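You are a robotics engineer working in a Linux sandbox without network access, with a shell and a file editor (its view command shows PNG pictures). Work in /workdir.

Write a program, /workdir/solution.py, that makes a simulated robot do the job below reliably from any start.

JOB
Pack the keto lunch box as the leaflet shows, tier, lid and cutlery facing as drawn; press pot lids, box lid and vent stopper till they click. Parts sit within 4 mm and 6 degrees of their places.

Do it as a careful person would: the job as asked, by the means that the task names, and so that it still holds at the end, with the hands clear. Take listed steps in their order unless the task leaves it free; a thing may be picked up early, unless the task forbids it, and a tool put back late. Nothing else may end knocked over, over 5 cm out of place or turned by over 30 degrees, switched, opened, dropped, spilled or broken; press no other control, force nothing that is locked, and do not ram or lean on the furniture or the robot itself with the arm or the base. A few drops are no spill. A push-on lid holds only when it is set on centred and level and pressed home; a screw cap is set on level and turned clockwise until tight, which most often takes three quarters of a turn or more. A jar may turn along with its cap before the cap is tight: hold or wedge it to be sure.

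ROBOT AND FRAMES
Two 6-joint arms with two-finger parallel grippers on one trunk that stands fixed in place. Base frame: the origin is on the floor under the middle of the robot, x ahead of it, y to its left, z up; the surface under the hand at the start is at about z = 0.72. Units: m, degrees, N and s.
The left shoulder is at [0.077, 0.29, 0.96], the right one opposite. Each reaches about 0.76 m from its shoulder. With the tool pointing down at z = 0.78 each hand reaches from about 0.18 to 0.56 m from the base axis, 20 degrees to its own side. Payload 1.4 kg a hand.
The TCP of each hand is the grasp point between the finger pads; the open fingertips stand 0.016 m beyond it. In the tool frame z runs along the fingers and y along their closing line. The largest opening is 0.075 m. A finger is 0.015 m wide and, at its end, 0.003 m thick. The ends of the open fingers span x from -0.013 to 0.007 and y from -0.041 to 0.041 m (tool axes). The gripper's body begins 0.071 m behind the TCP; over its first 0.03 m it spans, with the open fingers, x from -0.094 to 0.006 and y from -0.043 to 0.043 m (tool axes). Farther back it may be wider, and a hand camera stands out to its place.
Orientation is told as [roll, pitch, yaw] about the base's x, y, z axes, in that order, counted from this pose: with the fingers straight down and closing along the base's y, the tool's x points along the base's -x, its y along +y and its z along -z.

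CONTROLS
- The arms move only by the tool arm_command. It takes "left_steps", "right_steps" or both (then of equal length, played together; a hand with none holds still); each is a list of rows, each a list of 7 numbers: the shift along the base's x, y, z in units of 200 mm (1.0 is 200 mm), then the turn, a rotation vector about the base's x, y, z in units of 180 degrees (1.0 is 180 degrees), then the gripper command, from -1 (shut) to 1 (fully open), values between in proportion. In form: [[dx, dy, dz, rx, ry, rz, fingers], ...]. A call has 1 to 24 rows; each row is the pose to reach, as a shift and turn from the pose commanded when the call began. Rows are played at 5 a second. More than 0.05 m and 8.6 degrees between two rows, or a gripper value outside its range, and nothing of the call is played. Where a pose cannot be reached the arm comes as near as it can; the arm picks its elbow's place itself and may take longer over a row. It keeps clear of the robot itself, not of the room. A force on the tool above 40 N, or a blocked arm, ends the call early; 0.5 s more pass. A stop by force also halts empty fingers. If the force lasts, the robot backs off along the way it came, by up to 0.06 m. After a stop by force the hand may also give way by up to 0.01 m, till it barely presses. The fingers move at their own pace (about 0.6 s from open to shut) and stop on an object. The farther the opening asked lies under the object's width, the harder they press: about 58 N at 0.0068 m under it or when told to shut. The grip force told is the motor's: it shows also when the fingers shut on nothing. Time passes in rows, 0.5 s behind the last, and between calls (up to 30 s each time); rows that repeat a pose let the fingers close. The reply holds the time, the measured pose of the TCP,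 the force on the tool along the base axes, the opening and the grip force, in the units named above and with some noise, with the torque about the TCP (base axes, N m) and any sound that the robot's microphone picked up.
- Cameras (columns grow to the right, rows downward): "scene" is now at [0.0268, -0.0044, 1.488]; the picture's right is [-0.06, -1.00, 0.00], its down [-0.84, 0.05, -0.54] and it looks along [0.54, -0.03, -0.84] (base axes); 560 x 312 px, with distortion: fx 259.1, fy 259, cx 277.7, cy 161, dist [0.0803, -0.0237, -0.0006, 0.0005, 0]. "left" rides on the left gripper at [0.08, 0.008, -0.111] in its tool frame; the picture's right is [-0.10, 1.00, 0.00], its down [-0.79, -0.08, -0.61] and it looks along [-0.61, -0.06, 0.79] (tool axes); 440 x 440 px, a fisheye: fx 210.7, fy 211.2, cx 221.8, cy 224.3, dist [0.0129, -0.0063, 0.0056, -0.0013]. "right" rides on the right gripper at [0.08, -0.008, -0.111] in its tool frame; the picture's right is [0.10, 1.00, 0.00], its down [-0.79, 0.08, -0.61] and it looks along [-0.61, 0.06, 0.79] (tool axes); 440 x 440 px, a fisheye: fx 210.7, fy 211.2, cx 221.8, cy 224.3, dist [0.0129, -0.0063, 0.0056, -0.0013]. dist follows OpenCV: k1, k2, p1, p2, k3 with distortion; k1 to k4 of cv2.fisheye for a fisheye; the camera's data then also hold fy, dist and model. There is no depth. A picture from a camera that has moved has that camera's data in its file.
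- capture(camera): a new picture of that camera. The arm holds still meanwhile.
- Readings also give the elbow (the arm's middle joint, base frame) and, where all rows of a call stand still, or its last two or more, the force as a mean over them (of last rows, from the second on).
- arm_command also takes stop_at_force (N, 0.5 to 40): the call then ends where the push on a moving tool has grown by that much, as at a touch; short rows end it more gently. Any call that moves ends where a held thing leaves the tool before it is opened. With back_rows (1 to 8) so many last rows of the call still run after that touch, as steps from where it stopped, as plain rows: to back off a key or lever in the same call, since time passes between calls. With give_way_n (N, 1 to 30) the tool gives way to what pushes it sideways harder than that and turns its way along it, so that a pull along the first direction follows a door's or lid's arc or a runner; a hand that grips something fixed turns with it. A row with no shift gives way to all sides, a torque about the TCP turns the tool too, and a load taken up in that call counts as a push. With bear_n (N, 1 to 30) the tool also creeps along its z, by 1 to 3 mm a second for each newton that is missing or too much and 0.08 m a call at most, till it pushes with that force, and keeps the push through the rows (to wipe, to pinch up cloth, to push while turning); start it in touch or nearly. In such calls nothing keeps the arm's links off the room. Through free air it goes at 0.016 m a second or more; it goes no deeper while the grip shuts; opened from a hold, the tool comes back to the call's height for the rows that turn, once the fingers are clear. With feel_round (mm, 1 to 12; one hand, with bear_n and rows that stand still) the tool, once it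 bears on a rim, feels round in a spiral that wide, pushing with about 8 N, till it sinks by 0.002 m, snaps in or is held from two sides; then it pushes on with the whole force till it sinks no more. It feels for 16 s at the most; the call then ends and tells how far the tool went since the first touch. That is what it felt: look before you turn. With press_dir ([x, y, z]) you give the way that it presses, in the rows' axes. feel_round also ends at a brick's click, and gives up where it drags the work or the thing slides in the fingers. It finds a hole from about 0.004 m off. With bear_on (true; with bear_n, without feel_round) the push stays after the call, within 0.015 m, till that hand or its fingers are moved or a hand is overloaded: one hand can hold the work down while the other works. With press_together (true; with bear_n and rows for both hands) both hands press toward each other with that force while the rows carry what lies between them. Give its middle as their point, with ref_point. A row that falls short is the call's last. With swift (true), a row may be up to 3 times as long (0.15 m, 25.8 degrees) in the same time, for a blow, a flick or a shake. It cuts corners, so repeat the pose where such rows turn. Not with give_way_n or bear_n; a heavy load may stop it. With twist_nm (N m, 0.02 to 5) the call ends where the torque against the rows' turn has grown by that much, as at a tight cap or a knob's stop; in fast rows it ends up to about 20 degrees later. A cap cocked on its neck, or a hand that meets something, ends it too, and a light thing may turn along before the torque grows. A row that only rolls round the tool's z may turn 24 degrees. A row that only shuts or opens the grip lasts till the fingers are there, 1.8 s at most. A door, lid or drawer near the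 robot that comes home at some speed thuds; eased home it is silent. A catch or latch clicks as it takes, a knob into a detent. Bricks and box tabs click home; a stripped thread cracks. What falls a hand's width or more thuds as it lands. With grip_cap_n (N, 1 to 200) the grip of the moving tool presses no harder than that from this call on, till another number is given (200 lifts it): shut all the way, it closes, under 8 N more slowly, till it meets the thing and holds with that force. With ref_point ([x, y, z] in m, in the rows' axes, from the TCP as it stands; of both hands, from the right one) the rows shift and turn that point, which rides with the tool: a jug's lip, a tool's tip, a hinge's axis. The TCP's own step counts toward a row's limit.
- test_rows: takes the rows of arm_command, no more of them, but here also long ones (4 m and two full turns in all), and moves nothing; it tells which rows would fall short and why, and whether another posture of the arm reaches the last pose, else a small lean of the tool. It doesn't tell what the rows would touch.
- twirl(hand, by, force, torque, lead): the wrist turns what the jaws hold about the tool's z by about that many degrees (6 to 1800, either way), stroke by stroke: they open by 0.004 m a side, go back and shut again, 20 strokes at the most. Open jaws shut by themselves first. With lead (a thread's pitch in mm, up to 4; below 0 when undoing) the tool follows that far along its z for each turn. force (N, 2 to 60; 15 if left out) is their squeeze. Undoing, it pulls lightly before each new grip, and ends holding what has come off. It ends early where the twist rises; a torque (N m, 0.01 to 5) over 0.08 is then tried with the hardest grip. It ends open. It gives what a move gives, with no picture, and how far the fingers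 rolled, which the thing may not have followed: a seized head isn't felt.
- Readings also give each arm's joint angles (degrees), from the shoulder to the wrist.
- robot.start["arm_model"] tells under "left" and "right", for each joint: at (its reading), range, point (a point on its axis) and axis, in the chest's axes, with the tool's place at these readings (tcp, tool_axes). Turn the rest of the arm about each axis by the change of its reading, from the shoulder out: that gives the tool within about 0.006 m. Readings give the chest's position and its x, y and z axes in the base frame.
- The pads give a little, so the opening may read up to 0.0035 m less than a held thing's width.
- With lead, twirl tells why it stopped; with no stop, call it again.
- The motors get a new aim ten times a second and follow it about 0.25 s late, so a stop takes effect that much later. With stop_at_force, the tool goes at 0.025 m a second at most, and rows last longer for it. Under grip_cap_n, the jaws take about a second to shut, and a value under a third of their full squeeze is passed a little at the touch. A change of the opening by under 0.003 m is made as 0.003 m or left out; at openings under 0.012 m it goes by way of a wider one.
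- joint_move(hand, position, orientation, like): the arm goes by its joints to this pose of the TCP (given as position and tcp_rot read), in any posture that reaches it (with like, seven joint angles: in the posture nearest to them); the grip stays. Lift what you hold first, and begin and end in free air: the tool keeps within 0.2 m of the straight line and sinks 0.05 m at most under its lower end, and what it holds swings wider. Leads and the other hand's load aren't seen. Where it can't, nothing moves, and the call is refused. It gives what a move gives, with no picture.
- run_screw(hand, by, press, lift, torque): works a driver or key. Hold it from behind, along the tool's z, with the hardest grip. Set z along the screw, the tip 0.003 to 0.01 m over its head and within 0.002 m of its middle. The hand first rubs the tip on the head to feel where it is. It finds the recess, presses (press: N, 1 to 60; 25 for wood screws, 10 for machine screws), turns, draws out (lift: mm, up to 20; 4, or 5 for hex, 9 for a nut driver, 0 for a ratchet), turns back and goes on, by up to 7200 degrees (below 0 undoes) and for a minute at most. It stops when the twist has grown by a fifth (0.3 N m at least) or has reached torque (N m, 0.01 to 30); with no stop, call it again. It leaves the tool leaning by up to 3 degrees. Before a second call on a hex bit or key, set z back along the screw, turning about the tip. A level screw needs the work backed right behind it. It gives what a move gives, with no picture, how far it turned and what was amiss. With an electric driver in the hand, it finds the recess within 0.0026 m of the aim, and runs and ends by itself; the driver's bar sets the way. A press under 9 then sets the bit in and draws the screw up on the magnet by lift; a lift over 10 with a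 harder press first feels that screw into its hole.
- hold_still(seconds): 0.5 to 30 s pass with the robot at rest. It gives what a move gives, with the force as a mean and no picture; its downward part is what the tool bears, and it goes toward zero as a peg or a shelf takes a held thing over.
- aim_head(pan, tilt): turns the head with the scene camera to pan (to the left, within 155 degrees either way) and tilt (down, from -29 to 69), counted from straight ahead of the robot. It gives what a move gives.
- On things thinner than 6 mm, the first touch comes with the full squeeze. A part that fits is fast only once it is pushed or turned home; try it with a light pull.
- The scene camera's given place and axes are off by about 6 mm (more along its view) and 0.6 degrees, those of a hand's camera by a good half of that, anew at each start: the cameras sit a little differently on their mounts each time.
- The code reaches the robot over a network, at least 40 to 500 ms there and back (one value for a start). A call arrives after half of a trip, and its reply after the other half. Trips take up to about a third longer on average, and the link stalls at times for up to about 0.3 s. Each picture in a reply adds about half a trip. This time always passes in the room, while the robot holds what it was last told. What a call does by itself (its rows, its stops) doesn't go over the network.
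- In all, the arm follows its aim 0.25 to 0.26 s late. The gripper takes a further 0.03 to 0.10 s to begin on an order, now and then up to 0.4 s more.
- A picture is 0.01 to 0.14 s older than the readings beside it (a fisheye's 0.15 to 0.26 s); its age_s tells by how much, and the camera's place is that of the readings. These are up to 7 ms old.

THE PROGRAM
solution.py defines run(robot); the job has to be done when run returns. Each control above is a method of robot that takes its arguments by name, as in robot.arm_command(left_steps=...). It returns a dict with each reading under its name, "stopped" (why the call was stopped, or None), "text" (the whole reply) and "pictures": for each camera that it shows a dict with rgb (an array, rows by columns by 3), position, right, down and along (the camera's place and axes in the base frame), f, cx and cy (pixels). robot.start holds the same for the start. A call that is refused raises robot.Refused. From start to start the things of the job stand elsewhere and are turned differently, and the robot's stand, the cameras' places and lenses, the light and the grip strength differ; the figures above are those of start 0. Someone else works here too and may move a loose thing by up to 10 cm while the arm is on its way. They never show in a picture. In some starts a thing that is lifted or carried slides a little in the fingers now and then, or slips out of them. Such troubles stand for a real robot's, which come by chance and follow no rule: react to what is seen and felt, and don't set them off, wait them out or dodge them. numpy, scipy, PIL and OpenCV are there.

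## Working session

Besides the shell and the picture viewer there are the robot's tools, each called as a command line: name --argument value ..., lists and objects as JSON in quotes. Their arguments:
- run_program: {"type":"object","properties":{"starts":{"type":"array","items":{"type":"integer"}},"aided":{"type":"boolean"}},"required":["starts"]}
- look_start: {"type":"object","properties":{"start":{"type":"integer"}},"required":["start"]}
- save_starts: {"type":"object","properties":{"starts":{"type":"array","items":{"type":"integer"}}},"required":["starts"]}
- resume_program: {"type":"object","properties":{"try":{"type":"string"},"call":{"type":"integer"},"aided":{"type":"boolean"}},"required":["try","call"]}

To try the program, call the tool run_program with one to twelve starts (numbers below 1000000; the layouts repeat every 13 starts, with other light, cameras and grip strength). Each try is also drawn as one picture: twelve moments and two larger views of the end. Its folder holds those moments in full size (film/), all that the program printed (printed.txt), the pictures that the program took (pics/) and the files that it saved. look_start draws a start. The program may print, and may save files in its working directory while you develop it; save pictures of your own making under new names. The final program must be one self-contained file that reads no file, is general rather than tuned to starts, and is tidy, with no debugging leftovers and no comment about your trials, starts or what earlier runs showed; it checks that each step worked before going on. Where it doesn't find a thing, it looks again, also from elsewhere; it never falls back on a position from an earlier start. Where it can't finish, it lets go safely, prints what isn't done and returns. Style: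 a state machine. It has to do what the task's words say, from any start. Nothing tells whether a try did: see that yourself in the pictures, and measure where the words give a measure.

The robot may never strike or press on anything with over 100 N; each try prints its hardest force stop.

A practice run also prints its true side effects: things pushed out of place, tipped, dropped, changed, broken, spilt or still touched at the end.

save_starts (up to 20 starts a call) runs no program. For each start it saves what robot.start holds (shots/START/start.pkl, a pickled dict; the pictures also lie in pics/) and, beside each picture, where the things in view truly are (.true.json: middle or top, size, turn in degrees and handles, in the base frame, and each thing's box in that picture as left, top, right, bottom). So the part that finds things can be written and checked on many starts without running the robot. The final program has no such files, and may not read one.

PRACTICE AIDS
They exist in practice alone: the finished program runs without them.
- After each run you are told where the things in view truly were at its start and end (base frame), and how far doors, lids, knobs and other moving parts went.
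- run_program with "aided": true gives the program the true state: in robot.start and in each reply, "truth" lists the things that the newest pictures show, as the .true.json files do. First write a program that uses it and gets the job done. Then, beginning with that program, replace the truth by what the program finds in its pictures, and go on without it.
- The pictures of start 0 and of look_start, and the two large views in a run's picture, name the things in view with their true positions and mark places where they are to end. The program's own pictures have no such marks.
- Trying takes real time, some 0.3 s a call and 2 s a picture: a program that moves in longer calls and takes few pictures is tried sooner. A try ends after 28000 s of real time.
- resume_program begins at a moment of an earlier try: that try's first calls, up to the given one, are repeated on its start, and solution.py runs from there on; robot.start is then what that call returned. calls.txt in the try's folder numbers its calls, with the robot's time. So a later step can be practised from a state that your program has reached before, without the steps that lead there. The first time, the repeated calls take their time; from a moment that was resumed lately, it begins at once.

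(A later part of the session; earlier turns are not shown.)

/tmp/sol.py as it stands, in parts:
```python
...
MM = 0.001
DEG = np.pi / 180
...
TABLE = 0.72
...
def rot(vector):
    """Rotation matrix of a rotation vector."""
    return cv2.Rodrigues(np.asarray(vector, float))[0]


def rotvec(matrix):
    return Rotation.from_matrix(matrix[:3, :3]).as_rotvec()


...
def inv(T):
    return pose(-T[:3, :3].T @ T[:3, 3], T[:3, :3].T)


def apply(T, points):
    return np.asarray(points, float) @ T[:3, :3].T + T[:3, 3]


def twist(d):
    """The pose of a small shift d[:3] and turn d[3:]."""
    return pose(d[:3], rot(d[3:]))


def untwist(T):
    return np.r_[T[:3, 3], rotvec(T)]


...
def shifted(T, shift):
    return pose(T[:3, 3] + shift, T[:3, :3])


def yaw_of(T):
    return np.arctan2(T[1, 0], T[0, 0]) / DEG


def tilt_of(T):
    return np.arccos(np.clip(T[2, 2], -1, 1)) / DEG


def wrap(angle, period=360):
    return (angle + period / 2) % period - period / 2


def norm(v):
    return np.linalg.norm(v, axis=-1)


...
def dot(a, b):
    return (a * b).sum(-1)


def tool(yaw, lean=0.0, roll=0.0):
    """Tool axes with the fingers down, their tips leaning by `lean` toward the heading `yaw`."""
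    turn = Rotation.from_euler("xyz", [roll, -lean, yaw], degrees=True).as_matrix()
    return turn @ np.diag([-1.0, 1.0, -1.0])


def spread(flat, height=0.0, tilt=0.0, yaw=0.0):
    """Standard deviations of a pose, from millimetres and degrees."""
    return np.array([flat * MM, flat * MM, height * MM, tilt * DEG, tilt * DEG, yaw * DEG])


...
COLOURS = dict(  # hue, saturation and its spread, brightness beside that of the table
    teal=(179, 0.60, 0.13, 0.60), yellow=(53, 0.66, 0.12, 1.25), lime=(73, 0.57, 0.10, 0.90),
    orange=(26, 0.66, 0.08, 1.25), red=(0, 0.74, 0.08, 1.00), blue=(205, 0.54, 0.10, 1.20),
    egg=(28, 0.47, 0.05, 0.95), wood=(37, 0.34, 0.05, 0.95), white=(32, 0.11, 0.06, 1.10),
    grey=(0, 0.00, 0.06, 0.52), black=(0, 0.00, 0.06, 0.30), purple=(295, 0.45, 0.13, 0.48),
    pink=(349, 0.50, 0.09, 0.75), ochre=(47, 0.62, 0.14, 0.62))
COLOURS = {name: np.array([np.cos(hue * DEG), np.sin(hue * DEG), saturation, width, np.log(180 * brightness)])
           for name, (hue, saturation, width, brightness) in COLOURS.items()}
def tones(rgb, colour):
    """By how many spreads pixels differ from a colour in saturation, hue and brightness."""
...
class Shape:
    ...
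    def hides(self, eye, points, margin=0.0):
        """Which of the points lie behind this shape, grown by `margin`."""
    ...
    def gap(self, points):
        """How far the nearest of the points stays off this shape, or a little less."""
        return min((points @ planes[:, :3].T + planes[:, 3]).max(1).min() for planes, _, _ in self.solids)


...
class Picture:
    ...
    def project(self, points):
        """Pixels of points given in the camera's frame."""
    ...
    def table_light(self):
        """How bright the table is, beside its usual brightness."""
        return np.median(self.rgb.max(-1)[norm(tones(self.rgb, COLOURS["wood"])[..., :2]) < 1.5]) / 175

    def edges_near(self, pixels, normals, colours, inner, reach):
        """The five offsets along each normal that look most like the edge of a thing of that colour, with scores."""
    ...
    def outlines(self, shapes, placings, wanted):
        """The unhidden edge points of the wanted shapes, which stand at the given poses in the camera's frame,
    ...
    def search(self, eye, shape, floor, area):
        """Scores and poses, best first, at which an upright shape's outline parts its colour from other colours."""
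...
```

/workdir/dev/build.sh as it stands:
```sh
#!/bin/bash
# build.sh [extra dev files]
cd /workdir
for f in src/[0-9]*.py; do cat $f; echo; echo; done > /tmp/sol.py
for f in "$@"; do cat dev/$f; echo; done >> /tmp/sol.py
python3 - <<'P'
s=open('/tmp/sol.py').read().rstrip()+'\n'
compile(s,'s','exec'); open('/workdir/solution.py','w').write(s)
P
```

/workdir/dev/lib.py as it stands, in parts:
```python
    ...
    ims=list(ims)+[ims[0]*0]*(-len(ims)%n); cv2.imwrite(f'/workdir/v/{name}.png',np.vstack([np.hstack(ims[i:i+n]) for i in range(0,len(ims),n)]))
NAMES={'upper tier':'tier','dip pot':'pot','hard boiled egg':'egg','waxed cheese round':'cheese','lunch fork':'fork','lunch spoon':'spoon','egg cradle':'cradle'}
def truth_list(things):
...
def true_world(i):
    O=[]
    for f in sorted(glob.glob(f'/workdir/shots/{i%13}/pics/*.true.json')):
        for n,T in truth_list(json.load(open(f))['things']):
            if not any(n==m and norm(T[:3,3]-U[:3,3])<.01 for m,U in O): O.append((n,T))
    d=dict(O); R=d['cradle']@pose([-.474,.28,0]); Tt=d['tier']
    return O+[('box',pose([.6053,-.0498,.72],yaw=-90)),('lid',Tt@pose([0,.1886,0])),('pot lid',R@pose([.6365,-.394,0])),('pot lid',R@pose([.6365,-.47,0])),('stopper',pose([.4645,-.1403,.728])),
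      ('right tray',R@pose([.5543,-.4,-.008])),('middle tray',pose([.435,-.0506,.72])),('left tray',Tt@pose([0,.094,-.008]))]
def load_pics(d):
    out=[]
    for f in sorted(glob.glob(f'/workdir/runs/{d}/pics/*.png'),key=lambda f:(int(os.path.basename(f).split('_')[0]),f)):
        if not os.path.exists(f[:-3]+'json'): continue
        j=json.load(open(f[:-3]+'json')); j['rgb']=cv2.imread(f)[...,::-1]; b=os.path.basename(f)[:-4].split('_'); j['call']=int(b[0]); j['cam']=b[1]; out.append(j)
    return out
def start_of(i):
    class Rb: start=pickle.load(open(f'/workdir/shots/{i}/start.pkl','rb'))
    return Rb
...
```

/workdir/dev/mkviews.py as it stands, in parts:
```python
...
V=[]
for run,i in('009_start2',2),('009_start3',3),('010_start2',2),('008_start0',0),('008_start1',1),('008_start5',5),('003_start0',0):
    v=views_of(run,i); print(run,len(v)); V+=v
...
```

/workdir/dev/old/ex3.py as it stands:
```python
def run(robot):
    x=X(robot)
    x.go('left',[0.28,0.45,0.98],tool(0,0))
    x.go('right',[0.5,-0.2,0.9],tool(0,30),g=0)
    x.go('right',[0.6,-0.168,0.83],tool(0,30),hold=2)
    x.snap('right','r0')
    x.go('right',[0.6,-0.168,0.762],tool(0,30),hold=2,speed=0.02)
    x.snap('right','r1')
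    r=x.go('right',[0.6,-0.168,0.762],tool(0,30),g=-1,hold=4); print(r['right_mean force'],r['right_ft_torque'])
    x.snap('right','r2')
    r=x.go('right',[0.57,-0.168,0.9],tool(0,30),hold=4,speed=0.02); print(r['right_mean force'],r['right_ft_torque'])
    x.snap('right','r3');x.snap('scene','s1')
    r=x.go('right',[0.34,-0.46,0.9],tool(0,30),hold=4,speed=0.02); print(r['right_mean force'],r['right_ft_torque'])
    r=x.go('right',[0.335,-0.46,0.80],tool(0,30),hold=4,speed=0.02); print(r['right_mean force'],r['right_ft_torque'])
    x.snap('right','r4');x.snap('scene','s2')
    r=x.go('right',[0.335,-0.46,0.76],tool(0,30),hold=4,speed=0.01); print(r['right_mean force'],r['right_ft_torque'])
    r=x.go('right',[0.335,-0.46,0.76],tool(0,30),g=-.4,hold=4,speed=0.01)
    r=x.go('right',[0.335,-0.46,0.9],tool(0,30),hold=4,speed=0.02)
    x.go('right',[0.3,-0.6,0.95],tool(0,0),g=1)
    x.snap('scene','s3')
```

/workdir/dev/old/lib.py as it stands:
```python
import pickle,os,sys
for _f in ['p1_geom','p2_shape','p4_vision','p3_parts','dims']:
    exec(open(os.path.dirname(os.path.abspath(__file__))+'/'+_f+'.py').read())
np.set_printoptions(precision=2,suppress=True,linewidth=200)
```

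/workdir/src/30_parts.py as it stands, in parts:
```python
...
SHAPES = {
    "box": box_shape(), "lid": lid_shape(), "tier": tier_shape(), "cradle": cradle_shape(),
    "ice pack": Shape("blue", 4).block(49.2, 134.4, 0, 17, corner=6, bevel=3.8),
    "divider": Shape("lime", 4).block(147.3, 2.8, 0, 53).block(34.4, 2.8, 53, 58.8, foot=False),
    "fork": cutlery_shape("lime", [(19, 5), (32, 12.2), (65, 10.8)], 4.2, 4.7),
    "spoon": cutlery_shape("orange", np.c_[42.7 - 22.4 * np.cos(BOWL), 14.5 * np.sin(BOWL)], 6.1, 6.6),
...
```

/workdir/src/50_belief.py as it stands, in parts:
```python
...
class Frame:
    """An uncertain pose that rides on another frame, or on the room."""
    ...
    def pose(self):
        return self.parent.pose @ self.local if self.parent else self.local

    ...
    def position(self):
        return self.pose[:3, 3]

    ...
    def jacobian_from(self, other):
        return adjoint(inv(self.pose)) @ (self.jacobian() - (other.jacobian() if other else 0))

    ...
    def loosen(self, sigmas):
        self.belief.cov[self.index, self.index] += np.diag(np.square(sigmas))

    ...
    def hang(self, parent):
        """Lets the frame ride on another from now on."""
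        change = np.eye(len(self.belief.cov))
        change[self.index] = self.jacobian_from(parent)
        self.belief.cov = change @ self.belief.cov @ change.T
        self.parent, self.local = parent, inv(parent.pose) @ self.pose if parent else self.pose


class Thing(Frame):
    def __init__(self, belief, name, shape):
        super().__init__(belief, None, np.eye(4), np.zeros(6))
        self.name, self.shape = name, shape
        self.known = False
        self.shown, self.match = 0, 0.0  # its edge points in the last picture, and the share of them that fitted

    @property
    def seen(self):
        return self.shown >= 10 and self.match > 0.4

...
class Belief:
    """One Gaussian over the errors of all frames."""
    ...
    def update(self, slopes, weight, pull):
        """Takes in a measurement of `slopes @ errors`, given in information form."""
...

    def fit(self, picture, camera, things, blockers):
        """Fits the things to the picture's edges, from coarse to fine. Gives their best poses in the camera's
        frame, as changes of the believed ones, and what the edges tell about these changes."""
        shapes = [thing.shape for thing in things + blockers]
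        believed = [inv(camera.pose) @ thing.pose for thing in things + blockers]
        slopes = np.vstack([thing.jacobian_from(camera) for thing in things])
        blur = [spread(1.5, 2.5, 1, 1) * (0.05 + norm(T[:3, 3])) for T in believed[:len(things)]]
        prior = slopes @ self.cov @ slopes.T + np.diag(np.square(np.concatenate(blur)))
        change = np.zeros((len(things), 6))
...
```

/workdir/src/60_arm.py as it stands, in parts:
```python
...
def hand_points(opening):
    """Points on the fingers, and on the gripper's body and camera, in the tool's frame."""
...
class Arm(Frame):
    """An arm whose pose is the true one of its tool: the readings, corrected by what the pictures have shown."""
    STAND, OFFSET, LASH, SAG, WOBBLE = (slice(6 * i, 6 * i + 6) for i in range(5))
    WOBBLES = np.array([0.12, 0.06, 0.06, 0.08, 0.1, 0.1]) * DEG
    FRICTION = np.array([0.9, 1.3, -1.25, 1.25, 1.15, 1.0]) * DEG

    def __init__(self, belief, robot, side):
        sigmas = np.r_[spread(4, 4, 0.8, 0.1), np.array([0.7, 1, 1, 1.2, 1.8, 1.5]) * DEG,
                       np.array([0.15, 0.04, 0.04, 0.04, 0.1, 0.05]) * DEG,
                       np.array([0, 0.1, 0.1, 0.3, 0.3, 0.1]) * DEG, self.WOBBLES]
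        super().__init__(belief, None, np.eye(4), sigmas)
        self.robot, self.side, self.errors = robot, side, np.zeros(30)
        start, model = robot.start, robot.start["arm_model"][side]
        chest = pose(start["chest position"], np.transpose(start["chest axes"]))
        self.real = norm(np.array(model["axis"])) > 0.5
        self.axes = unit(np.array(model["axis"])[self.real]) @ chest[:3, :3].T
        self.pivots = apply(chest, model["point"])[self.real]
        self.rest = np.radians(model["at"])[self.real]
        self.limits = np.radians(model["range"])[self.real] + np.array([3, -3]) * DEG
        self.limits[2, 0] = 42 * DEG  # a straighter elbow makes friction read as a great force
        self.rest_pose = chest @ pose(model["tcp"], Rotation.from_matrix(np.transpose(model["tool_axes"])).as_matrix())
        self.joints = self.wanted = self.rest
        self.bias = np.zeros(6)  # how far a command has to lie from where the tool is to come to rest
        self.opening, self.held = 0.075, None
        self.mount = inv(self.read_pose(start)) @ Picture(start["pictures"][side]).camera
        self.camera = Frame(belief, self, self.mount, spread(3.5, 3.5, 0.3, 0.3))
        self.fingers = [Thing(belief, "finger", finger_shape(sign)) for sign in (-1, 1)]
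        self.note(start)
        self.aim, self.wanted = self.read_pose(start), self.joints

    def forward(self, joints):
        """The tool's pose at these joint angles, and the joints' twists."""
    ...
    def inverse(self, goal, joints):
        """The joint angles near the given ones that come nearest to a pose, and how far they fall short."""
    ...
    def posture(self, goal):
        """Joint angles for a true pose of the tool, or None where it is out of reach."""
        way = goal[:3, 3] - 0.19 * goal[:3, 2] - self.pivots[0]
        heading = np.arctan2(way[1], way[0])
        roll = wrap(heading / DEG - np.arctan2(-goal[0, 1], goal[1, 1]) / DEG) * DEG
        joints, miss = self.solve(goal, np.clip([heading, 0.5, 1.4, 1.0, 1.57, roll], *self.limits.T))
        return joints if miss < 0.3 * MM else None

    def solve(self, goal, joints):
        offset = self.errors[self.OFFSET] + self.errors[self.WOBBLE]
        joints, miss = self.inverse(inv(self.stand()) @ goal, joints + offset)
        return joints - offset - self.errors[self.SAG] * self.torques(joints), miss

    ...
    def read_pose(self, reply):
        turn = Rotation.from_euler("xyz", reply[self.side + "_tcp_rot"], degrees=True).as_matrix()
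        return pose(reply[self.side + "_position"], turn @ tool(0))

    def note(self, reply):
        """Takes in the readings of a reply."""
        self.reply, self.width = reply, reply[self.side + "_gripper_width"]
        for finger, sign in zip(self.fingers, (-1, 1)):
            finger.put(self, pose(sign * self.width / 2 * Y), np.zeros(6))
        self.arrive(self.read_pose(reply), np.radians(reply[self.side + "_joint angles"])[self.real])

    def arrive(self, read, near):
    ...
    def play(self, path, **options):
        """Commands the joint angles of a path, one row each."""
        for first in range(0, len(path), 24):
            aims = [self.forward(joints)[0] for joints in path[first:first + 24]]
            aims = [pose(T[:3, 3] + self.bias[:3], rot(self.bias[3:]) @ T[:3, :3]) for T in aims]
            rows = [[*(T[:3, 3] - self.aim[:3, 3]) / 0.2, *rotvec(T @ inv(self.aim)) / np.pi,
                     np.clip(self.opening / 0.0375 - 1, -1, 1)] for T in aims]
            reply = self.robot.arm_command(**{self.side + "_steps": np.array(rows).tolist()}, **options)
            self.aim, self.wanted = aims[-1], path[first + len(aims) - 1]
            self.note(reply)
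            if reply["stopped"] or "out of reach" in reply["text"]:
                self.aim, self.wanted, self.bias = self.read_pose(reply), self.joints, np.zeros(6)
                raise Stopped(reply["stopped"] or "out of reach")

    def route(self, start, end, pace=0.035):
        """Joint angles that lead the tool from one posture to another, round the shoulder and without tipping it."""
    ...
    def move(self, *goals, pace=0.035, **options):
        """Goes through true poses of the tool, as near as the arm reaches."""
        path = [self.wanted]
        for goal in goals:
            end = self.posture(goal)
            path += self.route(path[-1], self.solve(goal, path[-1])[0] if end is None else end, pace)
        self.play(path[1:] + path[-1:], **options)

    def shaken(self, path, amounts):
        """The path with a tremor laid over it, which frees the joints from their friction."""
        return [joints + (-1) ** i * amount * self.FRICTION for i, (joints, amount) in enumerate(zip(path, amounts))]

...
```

```bash
cd /workdir && python3 - <<'E'
s=open('src/50_belief.py').read()
a=s.index('    def fit(self')
s=s[:a]+'''    def fit(self, picture, camera, things, blockers, slack=np.zeros(6)):
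        """Fits the things to the picture's edges, from coarse to fine, each free to lie `slack` farther off than
        believed. Gives the changes of their poses in the camera's frame, and what the edges tell about them."""
        shapes = [thing.shape for thing in things + blockers]
        believed = [inv(camera.pose) @ thing.pose for thing in things + blockers]
        slopes = np.vstack([thing.jacobian_from(camera) for thing in things])
        blur = np.concatenate([spread(1.5, 2.5, 1, 1) * (0.05 + norm(T[:3, 3])) for T in believed[:len(things)]])
        prior = slopes @ self.cov @ slopes.T + np.diag(blur**2 + np.tile(slack, len(things)) ** 2)
        change = np.zeros((len(things), 6))
        for thing in things:
            thing.shown, thing.match, thing.support = 0, 0.0, 0.0
        for widths in ((1.4, 1.0, 0.7, 0.5), (0.4, 0.28, 0.2), (0.1, 0.05, 0.0)):
            placings = [T @ twist(d) for T, d in zip(believed, change)] + believed[len(things):]
            rim = picture.outlines(shapes, placings, range(len(things)))
            if len(rim.owner) < 10:
                return None
            gain = np.zeros((len(rim.owner), len(things), 6))
            gain[np.arange(len(gain)), rim.owner] = rim.gain
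            gain = gain.reshape(len(gain), -1)
            doubt = np.sqrt(dot(gain @ prior, gain))
            reach = int(np.clip(2.5 * widths[0] * np.percentile(doubt, 98) + 3, 4, 30))
            places, scores = picture.edges_near(rim.pixel, rim.normal, rim.colour, rim.inner, reach)
            places = places + (gain @ change.ravel())[:, None]
            for width in np.repeat(widths, 2):
                sigma = np.hypot(width * doubt, 0.9)
                near = scores * np.exp(-0.5 * ((places - (gain @ change.ravel())[:, None]) / sigma[:, None]) ** 2)
                share = near.sum(1) / (near.sum(1) + 0.08)
                weighted = gain.T * (0.6 * share / sigma**2)
                weight, pull = weighted @ gain, weighted @ (dot(near, places) / (near.sum(1) + 1e-9))
                change = np.linalg.solve(np.eye(len(pull)) + prior @ weight, prior @ pull).reshape(-1, 6)
        for i, thing in enumerate(things):
            own = share[(rim.owner == i) & ~rim.inner]
            thing.shown, thing.match = len(own), own.sum() / max(1, len(own))
            thing.support = share[rim.owner == i].sum()
        trusted = np.repeat([thing.seen for thing in things], 6)
        weight = weight * np.outer(trusted, trusted)
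        soften = np.linalg.inv(np.eye(len(weight)) + weight * blur**2)
        return SimpleNamespace(slopes=slopes, change=change.ravel(), weight=soften @ weight,
                               pull=soften @ (pull * trusted), rim=rim, share=share)

    def observe(self, picture, camera, things, blockers, slack=np.zeros(6)):
        """Corrects all frames by the things that fit the picture. Things that turn out to have moved are loosened."""
        fit = things and self.fit(picture, camera, things, blockers, slack)
        if fit:
            expected = fit.slopes @ self.cov @ fit.slopes.T
            if fit.change @ np.linalg.solve(np.eye(len(expected)) + fit.weight @ expected, fit.pull) > 14:
                for thing in things:
                    thing.loosen(slack)
            self.update(fit.slopes, fit.weight, fit.pull)
'''
s=s.replace('''        self.shown, self.match = 0, 0.0  # its edge points in the last picture, and the share of them that fitted
''','''        self.shown, self.match = 0, 0.0  # its outline's points in the last picture, and the share of them that fitted
        self.support = 0.0  # how many of all its edge points fitted
''')
open('src/50_belief.py','w').write(s)

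s=open('src/60_arm.py').read()
a=s.index('    def shaken(self')
s=s[:a]+'''    def glide(self, goal, rows=3, shake=1.0):
        """Goes a short way under a tremor, which frees the joints from their friction and then dies away."""
        start, end = self.wanted, self.solve(goal, self.wanted)[0]
        A, B = self.forward(start)[0], self.forward(end)[0]
        way = untwist(inv(A) @ B)
        rows = max(rows, int(norm(way[:3]) / 0.008), int(norm(way[3:]) / 0.03))
        if rows > 16:
            self.play(self.route(start, self.inverse(A @ twist(way * (1 - 8 / rows)), start)[0], 0.02))
            return self.glide(goal, 8, shake)
        path = [self.inverse(A @ twist(way * (i + 1) / rows), start)[0] for i in range(rows)] + [end] * (24 - rows)
        tremor = shake * self.FRICTION
        tremor[1] *= np.interp(norm(B[:2, 3] - self.pivots[0, :2]), [0.25, 0.6], [1, 1.45])
        amounts = np.r_[np.interp(np.arange(23), [max(0, rows - 8), 22], [1, 0.25]), 0]
        self.play([joints + (-1) ** i * amounts[i] * tremor for i, joints in enumerate(path)])

    def ease(self, goal, within, tries=3):
        """Glides to a pose in free air until the tool rests that near it."""
        for _ in range(tries):
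            self.glide(goal)
            miss = self.miss(goal)
            off = norm(miss * [1, 1, 0.4, 0.08, 0.08, 0.08])
            self.bias = np.clip(self.bias + miss * (0.9 if off > 3 * MM else 0.5), -self.BIAS, self.BIAS)
            if off < within:
                return

    def miss(self, goal):
        return np.r_[goal[:3, 3] - self.position, rotvec(goal @ inv(self.pose))]

    def relax(self):
        """Takes the push off whatever the tool touches."""
        self.bias = np.zeros(6)
        self.play([self.joints])

    def set_fingers(self, opening, **options):
        self.opening = min(opening, 0.075)
        self.play([self.wanted] * 2, **options)

    def press(self, force, **options):
        """Pushes straight down with this force; tells whether something clicked."""
        try:
            self.play([self.wanted] * 6, bear_n=force, press_dir=[0, 0, -1], **options)
        except Stopped:
            pass
        self.aim, self.wanted = self.read_pose(self.reply), self.joints
        return "click" in self.reply["text"]
'''
s=s.replace('''    FRICTION =''','''    BIAS = spread(15, 25, 8, 4)
    FRICTION =''')
s=s.replace("self.opening, self.held = 0.075, None","self.opening = 0.075")
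open('src/60_arm.py','w').write(s)
E
cat > src/65_steps.py <<'E'
# ---------------------------------------------------------------- the leaflet

def grip(height, width, force=200, spots=((0, 0, 0),)):
    """Where the fingertips take a part: their height over its foot, and spots as (x, y, heading of the tool)."""
    return SimpleNamespace(height=height * MM, width=width * MM, force=force, spots=spots)


def step(name, base, at, entry, click=False, tip=0):
    """A part's place on its base. It is aligned `entry` above it, and set down tipped by `tip` where the hand
    needs the room."""
    return SimpleNamespace(name=name, base=base, place=pose(np.array(at) * MM), entry=entry * MM, click=click, tip=tip,
                           thing=None, tries=0)


PINCH = np.array([2, 0, 10]) * MM  # the point between the fingertips, in the tool's frame
WALLS = [(x * side, y * side, heading + flip) for x, y, heading in ((0, 76.4, 0), (121.3, 0, 90))
         for side in (-1, 1) for flip in (0, 180)]
SOFT = 5
GRIPS = {
    "box": grip(34, 3, spots=WALLS), "tier": grip(22, 3, spots=WALLS), "lid": grip(16, 12, spots=((0, 0, 0), (0, 0, 180))),
    "cradle": grip(30, 5), "ice pack": grip(10, 50, spots=((0, 0, 90),)), "pot": grip(28, 44, 12),
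    "egg": grip(20, 43, SOFT), "cheese": grip(9, 44, SOFT), "pot lid": grip(7, 49, 12), "divider": grip(42, 3),
    "almond cup": grip(19, 51, SOFT), "olive cup": grip(19, 51, SOFT), "blueberry cup": grip(19, 51, SOFT),
    "stopper": grip(13, 21), "spoon": grip(3, 10, 20, ((-12, 0, 0), (-12, 0, 180))),
    "fork": grip(3, 10, 20, ((-12, 0, 0), (-12, 0, 180)))}
LYING = {"box": 0, "egg": 10, "spoon": 15, "fork": 15}  # millimetres over the table where not on the bare tray


def leaflet():
    """The steps in their order. A base is given by the number of its step; x runs to the right, y to the back."""
    steps = [step("box", None, (0, 0, 0), 15),
             step("cradle", 0, (0, 0, 2.5), 8), step("ice pack", 0, (80, 0, 2.5), 9, tip=11),
             step("pot", 0, (-80.3, 36, 2.5), 12), step("pot", 0, (-80.3, -36, 2.5), 12),
             step("egg", 1, (0, 36, 2), 10), step("egg", 1, (0, -36, 2), 10),
             step("cheese", 0, (80, 35.5, 20.5), 7), step("cheese", 0, (80, -35.5, 20.5), 7),
             step("pot lid", 3, (0, 0, 36), 10, True), step("pot lid", 4, (0, 0, 36), 10, True),
             step("divider", 0, (-39.7, 0, 2.5), 74), step("divider", 0, (39.7, 0, 2.5), 74),
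             step("tier", 0, (0, 0, 66), 11),
             step("almond cup", 13, (-78, 0, 7.4), 10), step("olive cup", 13, (0, 0, 7.4), 10),
             step("blueberry cup", 13, (78, 0, 7.4), 10),
             step("lid", 13, (0, 0, 42), 11, True),
             step("stopper", 17, (95.2, 0, 9.3), 11, True),
             step("spoon", 17, (0, 46, 14.5), 13), step("fork", 17, (0, -46, 14.5), 13)]
    for one in steps:
        if one.name == "divider":
            one.place = one.place @ pose(yaw=90)
    return steps
E
cat > src/70_eyes.py <<'E'
# ---------------------------------------------------------------- seeing

class Bench:
    """The table as the robot knows it: its arms, its cameras and the things of the job."""
    AREA = 0.22, 0.74, -0.66, 0.62
    ORDER = ("box lid tier cradle ice_pack divider spoon fork pot egg cheese pot_lid almond_cup olive_cup "
             "blueberry_cup stopper").split()  # a large thing is found first, lest a bit of it pass for a small one

    def __init__(self, robot, names):
        self.robot, self.belief = robot, Belief()
        self.arms = {side: Arm(self.belief, robot, side) for side in ("left", "right")}
        self.things = [Thing(self.belief, name, SHAPES[name])
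                       for name in sorted(names, key=lambda name: self.ORDER.index(name.replace(" ", "_")))]
        self.light = {name: Picture(data).table_light() for name, data in robot.start["pictures"].items()}
        self.head = Frame(self.belief, None, Picture(robot.start["pictures"]["scene"]).camera, spread(6, 9, 0.6, 0.6))
        self.picture = self.camera = self.overview = None
        self.fingers = []

    @property
    def known(self):
        return [thing for thing in self.things if thing.known]

    def capture(self, arm=None):
        """Takes a picture with an arm's camera, once the arm is at rest, or with the head's."""
        name = arm.side if arm else "scene"
        for _ in range(3):
            self.picture = Picture(self.robot.capture(camera=name)["pictures"][name], self.light[name])
            if not arm:
                break
            before = arm.position
            arm.arrive(self.picture.camera @ inv(arm.mount), arm.joints)
            if norm(arm.position - before) < 1.5 * MM:
                break
        self.camera, self.fingers = (arm.camera, arm.fingers) if arm else (self.head, [])
        if not arm:
            self.overview = self.picture

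    def others(self, *things):
        return [thing for thing in self.known + self.fingers if thing not in things]

    def look(self, arm, *suspects, slack=spread(4, 2, 2, 3)):
        """Takes a picture and corrects the belief by it. The suspects may have moved since they were last seen."""
        self.capture(arm)
        steady = [thing for thing in self.known if thing not in suspects]
        if arm and arm.opening > 0.07:
            steady += self.fingers
        self.belief.observe(self.picture, self.camera, steady, self.others(*steady))
        for thing in suspects:
            self.follow(thing, slack)
            if thing.missed:
                self.follow(thing, 3 * slack)

    def follow(self, thing, slack):
        slack = slack * [1, 1, 1, 1, 1, thing.shape.period > 0]
        if thing.shape.reach > 0.1:
            slack = slack * [1, 1, 1, 0.6, 0.6, 0.5]
        self.belief.observe(self.picture, self.camera, [thing], self.others(thing), slack)

    def explained(self, thing, T):
        """Whether a known thing stands in that place, or one of like colour covers it in the picture."""
        middle, eye = apply(T, thing.shape.middle)[None], self.camera.position
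        for other in self.known:
            back = inv(other.pose)
            if other.shape.gap(apply(back, middle)) < 8 * MM:
                return True
            alike = other.shape.colour[:2] @ thing.shape.colour[:2] > 0.9 or other.name == "tier"
            if alike and other.shape.hides(apply(back, eye), apply(back, 2 * middle - eye))[0]:
                return True
        return False

    def find(self, thing, area=AREA, height=0.3):
        """Seeks an unknown thing in the last picture, standing as on the tray to within `height` millimetres."""
        floor = TABLE + LYING.get(thing.name, 8) * MM
        doubt = spread(3 + 40 * thing.shape.reach, height, 0.2, 4 * (thing.shape.period > 0))
        if thing.name == "divider":
            doubt[3] = 3 * DEG
        tried = []
        for score, T in self.picture.search(self.camera.pose, thing.shape, floor, area):
            if score > 0.35 and not self.explained(thing, T):
                thing.put(None, T, doubt)
                self.belief.fit(self.picture, self.camera, [thing], self.others(thing))
                if thing.seen and thing.match > 0.55:
                    tried.append((score + thing.match, T))
        if tried:
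            thing.put(None, max(tried, key=lambda pair: pair[0])[1], doubt)
            self.belief.observe(self.picture, self.camera, [thing], self.others(thing))
            thing.known = True
            self.face(thing)
        return thing.known

    def face(self, thing):
        """Tells the two ends of a thing apart by what fits the last picture better."""
        if thing.shape.period < 360:
            return
        local, supports = thing.local, []
        for turn in (0, 180):
            thing.local = local @ pose(yaw=turn)
            self.belief.fit(self.picture, self.camera, [thing], self.others(thing))
            supports.append(thing.support)
        thing.local = local
        if supports[1] > supports[0] + 4:
            thing.put(thing.parent, local @ pose(yaw=180), spread(3, 0.5, 0.2, 1))
        self.belief.observe(self.picture, self.camera, [thing], self.others(thing))

    def room(self, points, but=()):
        """How far the points stay off the known things."""
        gaps = [0.05]
        for thing in self.known:
            local = apply(inv(thing.pose), points)
            near = norm(local - thing.shape.middle) < thing.shape.reach + 0.03
            if near.any() and thing not in but:
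                gaps.append(thing.shape.gap(local[near]))
        return min(gaps)

    def top(self, but=None):
        """The height of the tallest thing."""
        return max([TABLE + 0.07] + [apply(thing.pose, thing.shape.corners)[:, 2].max()
                                     for thing in self.known if thing is not but])

    def free_spot(self, thing, wish):
        """The pose nearest to a wished place at which a thing stands on bare table, its front facing the robot."""
        low, high = thing.shape.low[:2] - 0.012, thing.shape.high[:2] + 0.012
        low[1] += 0.3 * (high[1] - low[1]) - 0.01  # the front may stand a little over the table's edge
        plan = np.mgrid[low[0]:high[0]:25j, low[1]:high[1]:14j, 0:0:1j].reshape(3, -1).T
        bare = (norm(tones(cv2.GaussianBlur(self.overview.rgb, (3, 3), 0), COLOURS["wood"])[..., :2]) < 3).astype("f4")
        spots = []
        for shift in np.mgrid[-0.06:0.031:0.005, -0.1:0.101:0.01].reshape(2, -1).T:
            T = pose([*(wish + shift), TABLE], yaw=-90)
            points = apply(T, plan)
            pixels = self.overview.project(apply(inv(self.head.pose), points)).astype("f4")
            covered = 1 - cv2.remap(bare, pixels[None], None, cv2.INTER_LINEAR).mean()
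            spots.append((covered + norm(shift * [0.6, 0.3]), T))
        spots.sort(key=lambda pair: pair[0])
        clear = (T for _, T in spots if self.room(apply(T, plan + 0.017 * Z), [thing]) > 6 * MM)
        return next(clear, spots[0][1])
E
cat > src/80_job.py <<'E'
# ---------------------------------------------------------------- the job

class Job:
    """The state machine. Each state is a method that returns the next state."""
    STATION = np.array([0.31, -0.37])  # where the right arm packs the box with ease
    RELAY = np.array([0.29, 0.04])  # where both arms reach
    PARKS = dict(left=pose([0.25, 0.47, 0.98], tool(0)), right=pose([0.25, -0.5, 0.98], tool(0)))
    VIEWS = [("left", pose([0.5, 0.38, 0.93], tool(10, 12))), ("left", pose([0.48, 0.15, 0.92], tool(-35, 12))),
             ("right", pose([0.51, -0.47, 0.92], tool(-20, 15))), ("right", pose([0.5, -0.28, 0.9], tool(25, 12))),
             ("right", pose([0.47, -0.08, 0.92], tool(20, 15)))]

    def __init__(self, robot):
        self.steps = leaflet()
        self.bench = Bench(robot, [step.name for step in self.steps])
        self.arm = self.bench.arms["right"]
        self.done, self.held = 0, False
        self.step = self.thing = self.base = self.place = self.grasp = None
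        self.relaying = False

    # ---- poses

    @property
    def goal(self):
        return self.base.pose @ self.place if self.base else self.place

    def setting(self, goal, height=0.0):
        """The pose in which the thing is brought down on a goal, that high above it."""
        edge = self.thing.shape.low[0] * X
        tip = 0 if self.relaying else self.step.tip
        lower = np.sign(dot(goal[:3, 0], self.base.pose[:3, 0])) if tip else 1
        return shifted(goal @ pose(lower * edge, rot(-lower * tip * DEG * Y)) @ pose(-lower * edge), height * Z)

    def carrying(self, T):
        """The tool's pose that brings the held thing to this pose."""
        return T @ inv(self.thing.local)

    def raised(self, T):
        """The pose straight above at which hand and load pass over everything."""
        points = np.vstack(hand_points(self.arm.opening))
        margin = 0.025
        if self.held:
            points = np.vstack([points, apply(self.thing.local, self.thing.shape.corners)])
            margin += 0.04 * (self.thing.name == "box")
        lowest = apply(T, points)[:, 2].min()
        return shifted(T, max(0, self.bench.top(self.thing if self.held else None) + margin - lowest) * Z)

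    def travel(self, T):
        self.arm.move(self.raised(self.arm.pose), self.raised(T), T)

    def use(self, side):
        if self.arm.side != side:
            self.travel(self.PARKS[self.arm.side])
            self.arm = self.bench.arms[side]

    # ---- choosing a grasp

    def merit(self, arm, T, hand, own):
        """How well the arm reaches a pose of the tool, with room round the hand; None where it doesn't."""
        fingers, body = hand
        points = apply(T, np.vstack(hand))
        room = min(self.bench.room(points, [self.thing]), apply(T, body)[:, 2].min() - TABLE - 0.012,
                   self.thing.shape.gap(apply(inv(own) @ T, body)))
        if room < -0.5 * MM:
            return None
        joints = arm.posture(shifted(T, 0.06 * Z)) is not None and arm.posture(T)
        if joints is None or joints is False:
            return None
        spare = np.minimum(joints - arm.limits[:, 0], arm.limits[:, 1] - joints).min() / DEG
        return 8 * np.tanh(room / (6 * MM)) + min(spare, 14) / 4 - abs(joints[5]) - 2 * abs(joints[4] - np.pi / 2)

    def best_turn(self, arm, T, grasp, opening, setting=lambda T: T):
        """The merit of the best among the turns that leave a thing at this pose looking the same, and that turn."""
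        hand, options = hand_points(opening), []
        for turn in range(0, 360, self.thing.shape.period or 12):
            own = setting(T @ pose(yaw=turn))
            merit = self.merit(arm, own @ grasp, hand, own)
            if merit is not None:
                options.append((merit, turn))
        return max(options, default=None)

    def choose_grasp(self, arm):
        """Settles on the grasp that suits best both where the thing is and where it goes."""
        hold, options = GRIPS[self.thing.name], []
        for x, y, heading in hold.spots:
            for lean in range(0, 49, 4):
                grasp = pose([x * MM, y * MM, hold.height], tool(heading, lean)) @ pose(-PINCH)
                pick = self.best_turn(arm, self.thing.pose, grasp, hold.width + 0.016)
                put = pick and self.best_turn(arm, self.goal, grasp, hold.width + 0.006, self.setting)
                if put:
                    cost = lean / 6 + np.hypot(x, y) / 8
                    options.append((pick[0] + put[0] - cost, pose(yaw=pick[1]) @ grasp, put[1] - pick[1]))
        if options:
            _, self.grasp, turn = max(options, key=lambda option: option[0])
            self.place = self.place @ pose(yaw=turn)
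        return bool(options)

    # ---- states

    def survey(self):
        """Finds the things with the head's camera, and gauges both arms on them."""
        bench = self.bench
        for side, arm in bench.arms.items():
            arm.move(self.PARKS[side])
        bench.capture()
        for thing in bench.things:
            bench.find(thing)
        for side, view in self.VIEWS:
            self.use(side)
            self.travel(view)
            bench.look(self.arm)
            for thing in bench.things:
                if not thing.known:
                    bench.find(thing)
        return self.next_step

    def next_step(self):
        if self.done == len(self.steps):
            return self.finish
        self.step = step = self.steps[self.done]
        if step.thing is None:
            taken = [other.thing for other in self.steps]
            free = [thing for thing in self.bench.things if thing.name == step.name and thing not in taken]
            step.thing = min(free, key=lambda thing: (not thing.known, norm(thing.position[:2] - self.STATION)))
        self.thing = step.thing
        step.tries += 1
        if step.tries > 6:
            return self.finish
        return self.plan if self.thing.known else self.seek

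    def seek(self):
        """Looks for the step's thing from all sides."""
        bench = self.bench
        self.travel(self.PARKS[self.arm.side])
        bench.look(None)
        for side, view in self.VIEWS[::-1]:
            if bench.find(self.thing, height=5):
                break
            self.use(side)
            self.travel(view)
            bench.look(self.arm)
        return self.next_step

    def plan(self):
        """Picks the arm and the grasp. What the right arm can't reach, the left lays down for it."""
        step, bench = self.step, self.bench
        self.relaying = False
        if step.base is None:
            self.base, self.place = None, bench.free_spot(self.thing, self.STATION)
        else:
            self.base, self.place = self.steps[step.base].thing, step.place
        if self.choose_grasp(bench.arms["right"]):
            self.use("right")
            return self.approach
        self.relaying, self.base, self.place = True, None, bench.free_spot(self.thing, self.RELAY)
        if self.choose_grasp(bench.arms["left"]):
            self.use("left")
            return self.approach
        self.thing.known = False
        return self.next_step

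    def approach(self):
        """Hovers over the thing and makes sure of its pose."""
        arm, thing, bench = self.arm, self.thing, self.bench
        arm.opening = 0.075
        self.travel(self.raised(thing.pose @ self.grasp))
        before = thing.pose
        bench.look(arm, thing)
        if not thing.seen:
            thing.known = False
            x, y = thing.position[:2]
            bench.find(thing, (x - 0.13, x + 0.13, y - 0.13, y + 0.13), 5)
            return self.next_step
        bench.face(thing)
        moved = untwist(inv(before) @ thing.pose)
        return self.next_step if norm(moved[:3]) > 0.012 or abs(moved[5]) > 10 * DEG else self.pick

    def pick(self):
        arm, thing, bench, hold = self.arm, self.thing, self.bench, GRIPS[self.thing.name]
        arm.opening = min(0.075, hold.width + 0.018)
        arm.ease(shifted(thing.pose @ self.grasp, (thing.shape.high[2] - hold.height + 0.012) * Z), 4 * MM, 2)
        bench.look(arm, thing)
        if not thing.seen:
            return self.approach
        arm.ease(thing.pose @ self.grasp, 1.5 * MM)
        arm.set_fingers(0, grip_cap_n=hold.force)
        if abs(arm.width - hold.width) > 6 * MM:
            return self.let_go
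        thing.loosen(spread(1.5, 0.3, 1, 1.5 * (thing.shape.period > 0)))
        bench.look(arm, thing)
        thing.hang(arm)
        self.held = True
        return self.carry

    def carry(self):
        arm, thing, bench = self.arm, self.thing, self.bench
        arm.glide(shifted(arm.pose, 0.025 * Z), 10, 0.6)
        arm.move(self.raised(arm.pose))
        thing.loosen(spread(0.4, 0.4, 0.8, 0.3))
        bench.look(arm, thing)
        if not thing.seen:
            return self.lost
        hover = self.raised(self.carrying(self.setting(self.goal)))
        if thing.shape.reach > 0.1 and self.base:
            hover = hover @ pose(np.copysign(0.06, thing.local[1, 3]) * Y)
        self.travel(hover)
        self.watch()
        return self.align if thing.seen else self.lost

    def watch(self):
        self.bench.look(self.arm, *([self.base] if self.base else []), self.thing)

    def align(self):
        """Brings the thing just above its place."""
        arm, thing, step = self.arm, self.thing, self.step
        entry = 0.015 if self.relaying else step.entry
        within = 1.0 * MM if self.base else 5 * MM
        arm.ease(self.raised(self.carrying(self.setting(self.goal, entry))), 3 * MM)
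        for _ in range(4):
            arm.ease(self.carrying(self.setting(self.goal, entry)), within)
            self.watch()
            if not thing.seen:
                return self.lost
            if norm(arm.miss(self.carrying(self.setting(self.goal, entry)))[:2]) < 1.2 * within:
                break
        return self.lower

    def lower(self):
        arm, thing, step = self.arm, self.thing, self.step
        entry = 0.015 if self.relaying else step.entry
        for height in np.linspace(entry, -3 * MM, int(entry / 0.025) + 2)[1:]:
            arm.glide(self.carrying(self.setting(self.goal, height)), 12, 0.8)
        self.watch()
        if step.click and not self.relaying:
            self.clicked = arm.press(20)
            self.watch()
        return self.release

    def release(self):
        arm, thing = self.arm, self.thing
        arm.relax()
        thing.hang(self.base)
        self.held = False
        arm.set_fingers(max(arm.width + 0.008, 0.016))
        arm.glide(shifted(arm.pose, 0.03 * Z), 12, 0.6)
        arm.move(self.raised(arm.pose))
        return self.check

    def check(self):
        thing = self.thing
        thing.loosen(spread(1, 1, 1, 1 * (thing.shape.period > 0)))
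        self.watch()
        if self.relaying:
            return self.next_step
        self.done += 1
        return self.next_step

    def let_go(self):
        return self.finish

    def lost(self):
        return self.finish

    def finish(self):
        self.travel(self.PARKS[self.arm.side])
        for step in self.steps[self.done:]:
            print("not done:", step.name)


def run(robot):
    state = Job(robot).survey
    while state:
        state = state()
E
cat > dev/hook.py <<'E'
import os, pickle, time, traceback, builtins
np.set_printoptions(precision=1,suppress=True,linewidth=200)
NAMES={'upper tier':'tier','dip pot':'pot','hard boiled egg':'egg','waxed cheese round':'cheese','lunch fork':'fork','lunch spoon':'spoon','egg cradle':'cradle'}
LOG=open('log.txt','w')
def log(*a): builtins.print(*a,file=LOG,flush=True)
def show(d): return f'{d[:3]*1e3}{d[3:]/DEG}'
class Spy:
    def __init__(s,r): s.r=r; s.start=r.start; s.Refused=r.Refused; s.n=0; s.truth=r.start.get('truth'); s.t=0; s.data=[]
    def __getattr__(s,name):
        def call(**k):
            rep=getattr(s.r,name)(**k); s.n+=1; s.truth=rep.get('truth') or s.truth; s.t=rep.get('t',s.t)
            if name=='arm_command':
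                extra=[l for l in rep['text'].split('\n') if l.strip() and not l.startswith(('t:','left_','right_','chest ','head pan','left joints','right joints'))]
                o={a:b for a,b in k.items() if 'steps' not in a}; h='left' if 'left_steps' in k else 'right'
                if extra or o: log(f'    #{s.n}',o,extra,'w',rep[h+'_gripper_width'],'g',rep[h+'_finger_force'],'F',rep[h+'_force'])
            return rep
        return call
FITS=[]
_fit=Belief.fit
def fit_(self,picture,*a,**k):
    f=_fit(self,picture,*a,**k)
    if f: FITS.append((picture,f))
    return f
Belief.fit=fit_
_look=Bench.look
def look_(self,arm,*sus,**k):
    del FITS[:]; before=[t.local for t in sus]; cam0=arm.pose if arm else np.eye(4)
    _look(self,arm,*sus,**k); spy=self.robot; J=spy.job
    im=cv2.resize((self.picture.rgb*1.25)[...,::-1].clip(0,255).astype(np.uint8),None,fx=1.5,fy=1.5,interpolation=cv2.INTER_CUBIC)
    for p,f in FITS:
        for q,w in zip(f.rim.pixel,f.share): cv2.circle(im,tuple(int(v) for v in ((q+.5)*1.5-.5)*16),10,(0,255,0) if w>.5 else (0,0,255),-1,cv2.LINE_AA,4)
    cv2.putText(im,f'{spy.n} {spy.state}',(5,18),0,.6,(255,255,255)); cv2.imwrite(f'o{spy.n:04d}.jpg',im[:500])
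    msg=f'  look #{spy.n} cam{(arm.position-cam0[:3,3])*1e3 if arm else ""}'
    for t,b in zip(sus,before):
        msg+=f' | {t.name} {t.shown} {t.match:.2f} d{show(untwist(inv(b)@t.local))}'
    if J.thing is not None and J.thing.known and spy.truth:
        c=apply(J.thing.pose,Z*J.thing.shape.high[2]/2); tr=[t for t in spy.truth if NAMES.get(t['name'],t['name'])==J.thing.name]
        if tr:
            t=min(tr,key=lambda t:norm(c-t['centre'])); msg+=f" | err{(c-t['centre'])*1e3} tilt {tilt_of(J.thing.pose):.1f}/{t['tilt']}"
    if J.thing is not None and J.place is not None and spy.state not in('approach','pick','seek','survey'): msg+=' | off'+show(untwist(inv(J.goal)@J.thing.pose))
    log(msg)
Bench.look=look_
_ease=Arm.glide
def glide_(self,goal,*a,**k):
    _ease(self,goal,*a,**k); log(f'    glide #{self.robot.n} miss',show(self.miss(goal)),'bias',show(self.bias),'F',self.reply[self.side+'_force'])
    self.robot.data.append((self.side,self.joints,self.wanted,self.bias,self.reply[self.side+'_force'],self.reply[self.side+'_ft_torque']))
Arm.glide=glide_
def report(J,spy):
    for t in J.bench.things:
        c=apply(t.pose,Z*t.shape.high[2]/2); tr=[u for u in (spy.start.get('truth') or []) if NAMES.get(u['name'],u['name'])==t.name]
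        log('   ',t.name,t.known,c*1e3,f'{yaw_of(t.pose):.1f}',(c-min(tr,key=lambda u:norm(c-u['centre']))['centre'])*1e3 if tr else '')
def run(robot):
    spy=Spy(robot); J=spy.job=Job(spy); state=J.survey; t0=time.time()
    OPT=globals().get('OPT',{})
    if 'resume' in OPT:
        J,name=pickle.loads(OPT['resume']); spy.job=J; J.bench.robot=spy
        for a in J.bench.arms.values(): a.robot=spy
        spy.n=OPT['call']; state=getattr(J,name)
    try:
        while state:
            spy.state=state.__name__
            if spy.state in('next_step','align','press'):
                J.bench.robot=None
                for a in J.bench.arms.values(): a.robot=None
                pic=J.bench.picture; J.bench.picture=None
                pickle.dump((J,spy.state),open(f's{spy.n:04d}.pkl','wb')); J.bench.robot=spy; J.bench.picture=pic
                for a in J.bench.arms.values(): a.robot=spy
                if J.done>=OPT.get('stop',99): break
            log(f'{spy.state} {J.done} {J.thing.name if J.thing else ""} #{spy.n} t={spy.t:.0f} real={time.time()-t0:.0f}')
            state=advance(J,state) if 'advance' in globals() else state()
            if spy.state=='survey': report(J,spy)
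            if spy.state=='plan' and J.grasp is not None:
                T=J.thing.pose@J.grasp; U=J.goal@J.grasp
                log('  grasp',J.arm.side,'lean %.0f'%(180-tilt_of(T)),'yaw %.0f -> %.0f'%(wrap(yaw_of(T)+180),wrap(yaw_of(U)+180)),T[:3,3]*1e3,U[:3,3]*1e3)
    except Exception as e:
        log(traceback.format_exc()); builtins.print('CRASH',repr(e))
    pickle.dump(spy.data,open('data.pkl','wb'))
    builtins.print('done',J.done,'real %.0f'%(time.time()-t0))
E
echo "OPT=dict(stop=0)" > dev/opt.py; dev/build.sh hook.py opt.py
cd dev; cat > t3.py <<'E'
from lib import *
for run,i in ('009_start2',2),('009_start3',3):
    st=start_of(i); b=Bench(st,[s.name for s in leaflet()]); p=[p for p in load_pics(run) if p['cam']=='scene'][1]
    b.picture=b.overview=Picture(p,b.light['scene']); b.camera=b.head; t0=time.time(); O=true_world(i)
    for t in b.things:
        b.find(t); T=min([T for n,T in O if n==t.name],key=lambda T:norm(T[:3,3]-t.position)); print(t.name,t.known,round(t.match,2),(t.position-T[:3,3])*1e3,round(wrap(yaw_of(t.pose)-yaw_of(T))))
    print(time.time()-t0, b.free_spot(b.things[0],Job.STATION)[:3,3]*1e3, b.free_spot(b.things[1],Job.RELAY)[:3,3]*1e3)
    for s,v in Job.VIEWS: print(np.degrees(b.arms[s].posture(v)) if b.arms[s].posture(v) is not None else None)
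E
python3 t3.py
```

```text
box True 0.89 [9.02 9.88 0.  ] 0
lid True 0.92 [7.07 8.63 0.  ] 0
tier True 0.74 [ 7.2   8.67 -0.12] 0
cradle True 0.85 [10.9   2.87 -0.03] 1
ice pack True 0.89 [13.   -2.16 -0.03] 2
divider True 0.92 [5.47 6.11 0.  ] -179
divider True 0.91 [16.12  6.01  0.02] 179
spoon True 0.91 [ 4.22  4.55 -0.  ] 0
fork True 0.91 [ 2.29  6.02 -0.  ] 1
pot True 0.9 [ 9.17  1.2  -0.  ] 90
pot True 0.92 [ 9.6  0.4 -0. ] 90
egg True 0.9 [7.6  2.59 0.  ] 90
egg True 0.89 [ 6.89  4.   -0.  ] 90
cheese True 0.92 [8.29 3.76 0.  ] 90
cheese True 0.9 [ 8.72  3.34 -0.  ] 90
pot lid True 0.92 [7.66 1.51 0.01] 0
pot lid True 0.92 [7.4  1.55 0.  ] 0
almond cup True 0.61 [ 6.96 -3.55 -0.01] 90
olive cup True 0.86 [ 8.95 -2.87 -0.01] 90
blueberry cup True 0.84 [ 9.77 -1.75 -0.  ] 90
stopper True 0.9 [3.69 4.62 0.01] 0
28.762245178222656 [ 310. -370.  720.] [270.  40. 720.]
[-10.27  39.67  61.63  66.7   89.94  -0.29]
[ 19.95  39.31  64.47  64.62  86.9  -14.76]
[-20.72  45.99  53.26  65.75  89.82  -0.68]
[  2.99  38.08  71.06  59.72  85.53 -21.55]
[28.2  41.1  61.67 62.38 92.12  7.94]
box True 0.86 [20.9  -8.35  0.  ] 0
lid True 0.92 [18.94 -9.69  0.  ] 0
tier True 0.65 [22.64 -7.08 -0.07] 0
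cradle True 0.89 [ 22.2  -12.93  -0.01] 0
ice pack True 0.91 [ 21.79 -17.16  -0.02] 180
divider True 0.9 [19.23 -7.99 -0.  ] 179
divider True 0.84 [26.61 -8.41  0.01] 180
spoon True 0.78 [ 17.14 -13.85  -0.  ] -1
fork True 0.9 [17.33 -8.54 -0.  ] 0
pot True 0.88 [ 23.87 -20.24  -0.01] 90
pot True 0.85 [ 42.85 -33.67   0.01] 90
egg True 0.91 [ 80.38 -80.18   0.01] 90
egg True 0.89 [  80.92 -157.63    0.  ] 90
cheese True 0.92 [ 24.6  -17.73  -0.02] 90
cheese True 0.91 [ 23.16 -14.73   0.  ] 90
pot lid True 0.72 [-38.35  48.21   0.  ] 0
pot lid True 0.7 [-37.77 128.67   0.  ] 0
almond cup True 0.59 [-13.01  16.78  -0.01] 90
olive cup True 0.83 [-59.65 -23.59  -0.02] 90
blueberry cup True 0.75 [ 19.45 -20.59   0.01] 90
stopper True 0.88 [ 17.43 -10.79   0.01] 0
26.05981945991516 [ 310. -440.  720.] [280. 140. 720.]
[-10.3   39.59  61.75  66.65  89.94  -0.3 ]
[ 19.93  39.25  64.58  64.58  86.9  -14.75]
[-20.69  45.97  53.27  65.77  89.82  -0.67]
[  3.02  38.07  71.04  59.74  85.54 -21.55]
[28.23 41.09 61.65 62.41 92.12  7.95]
```

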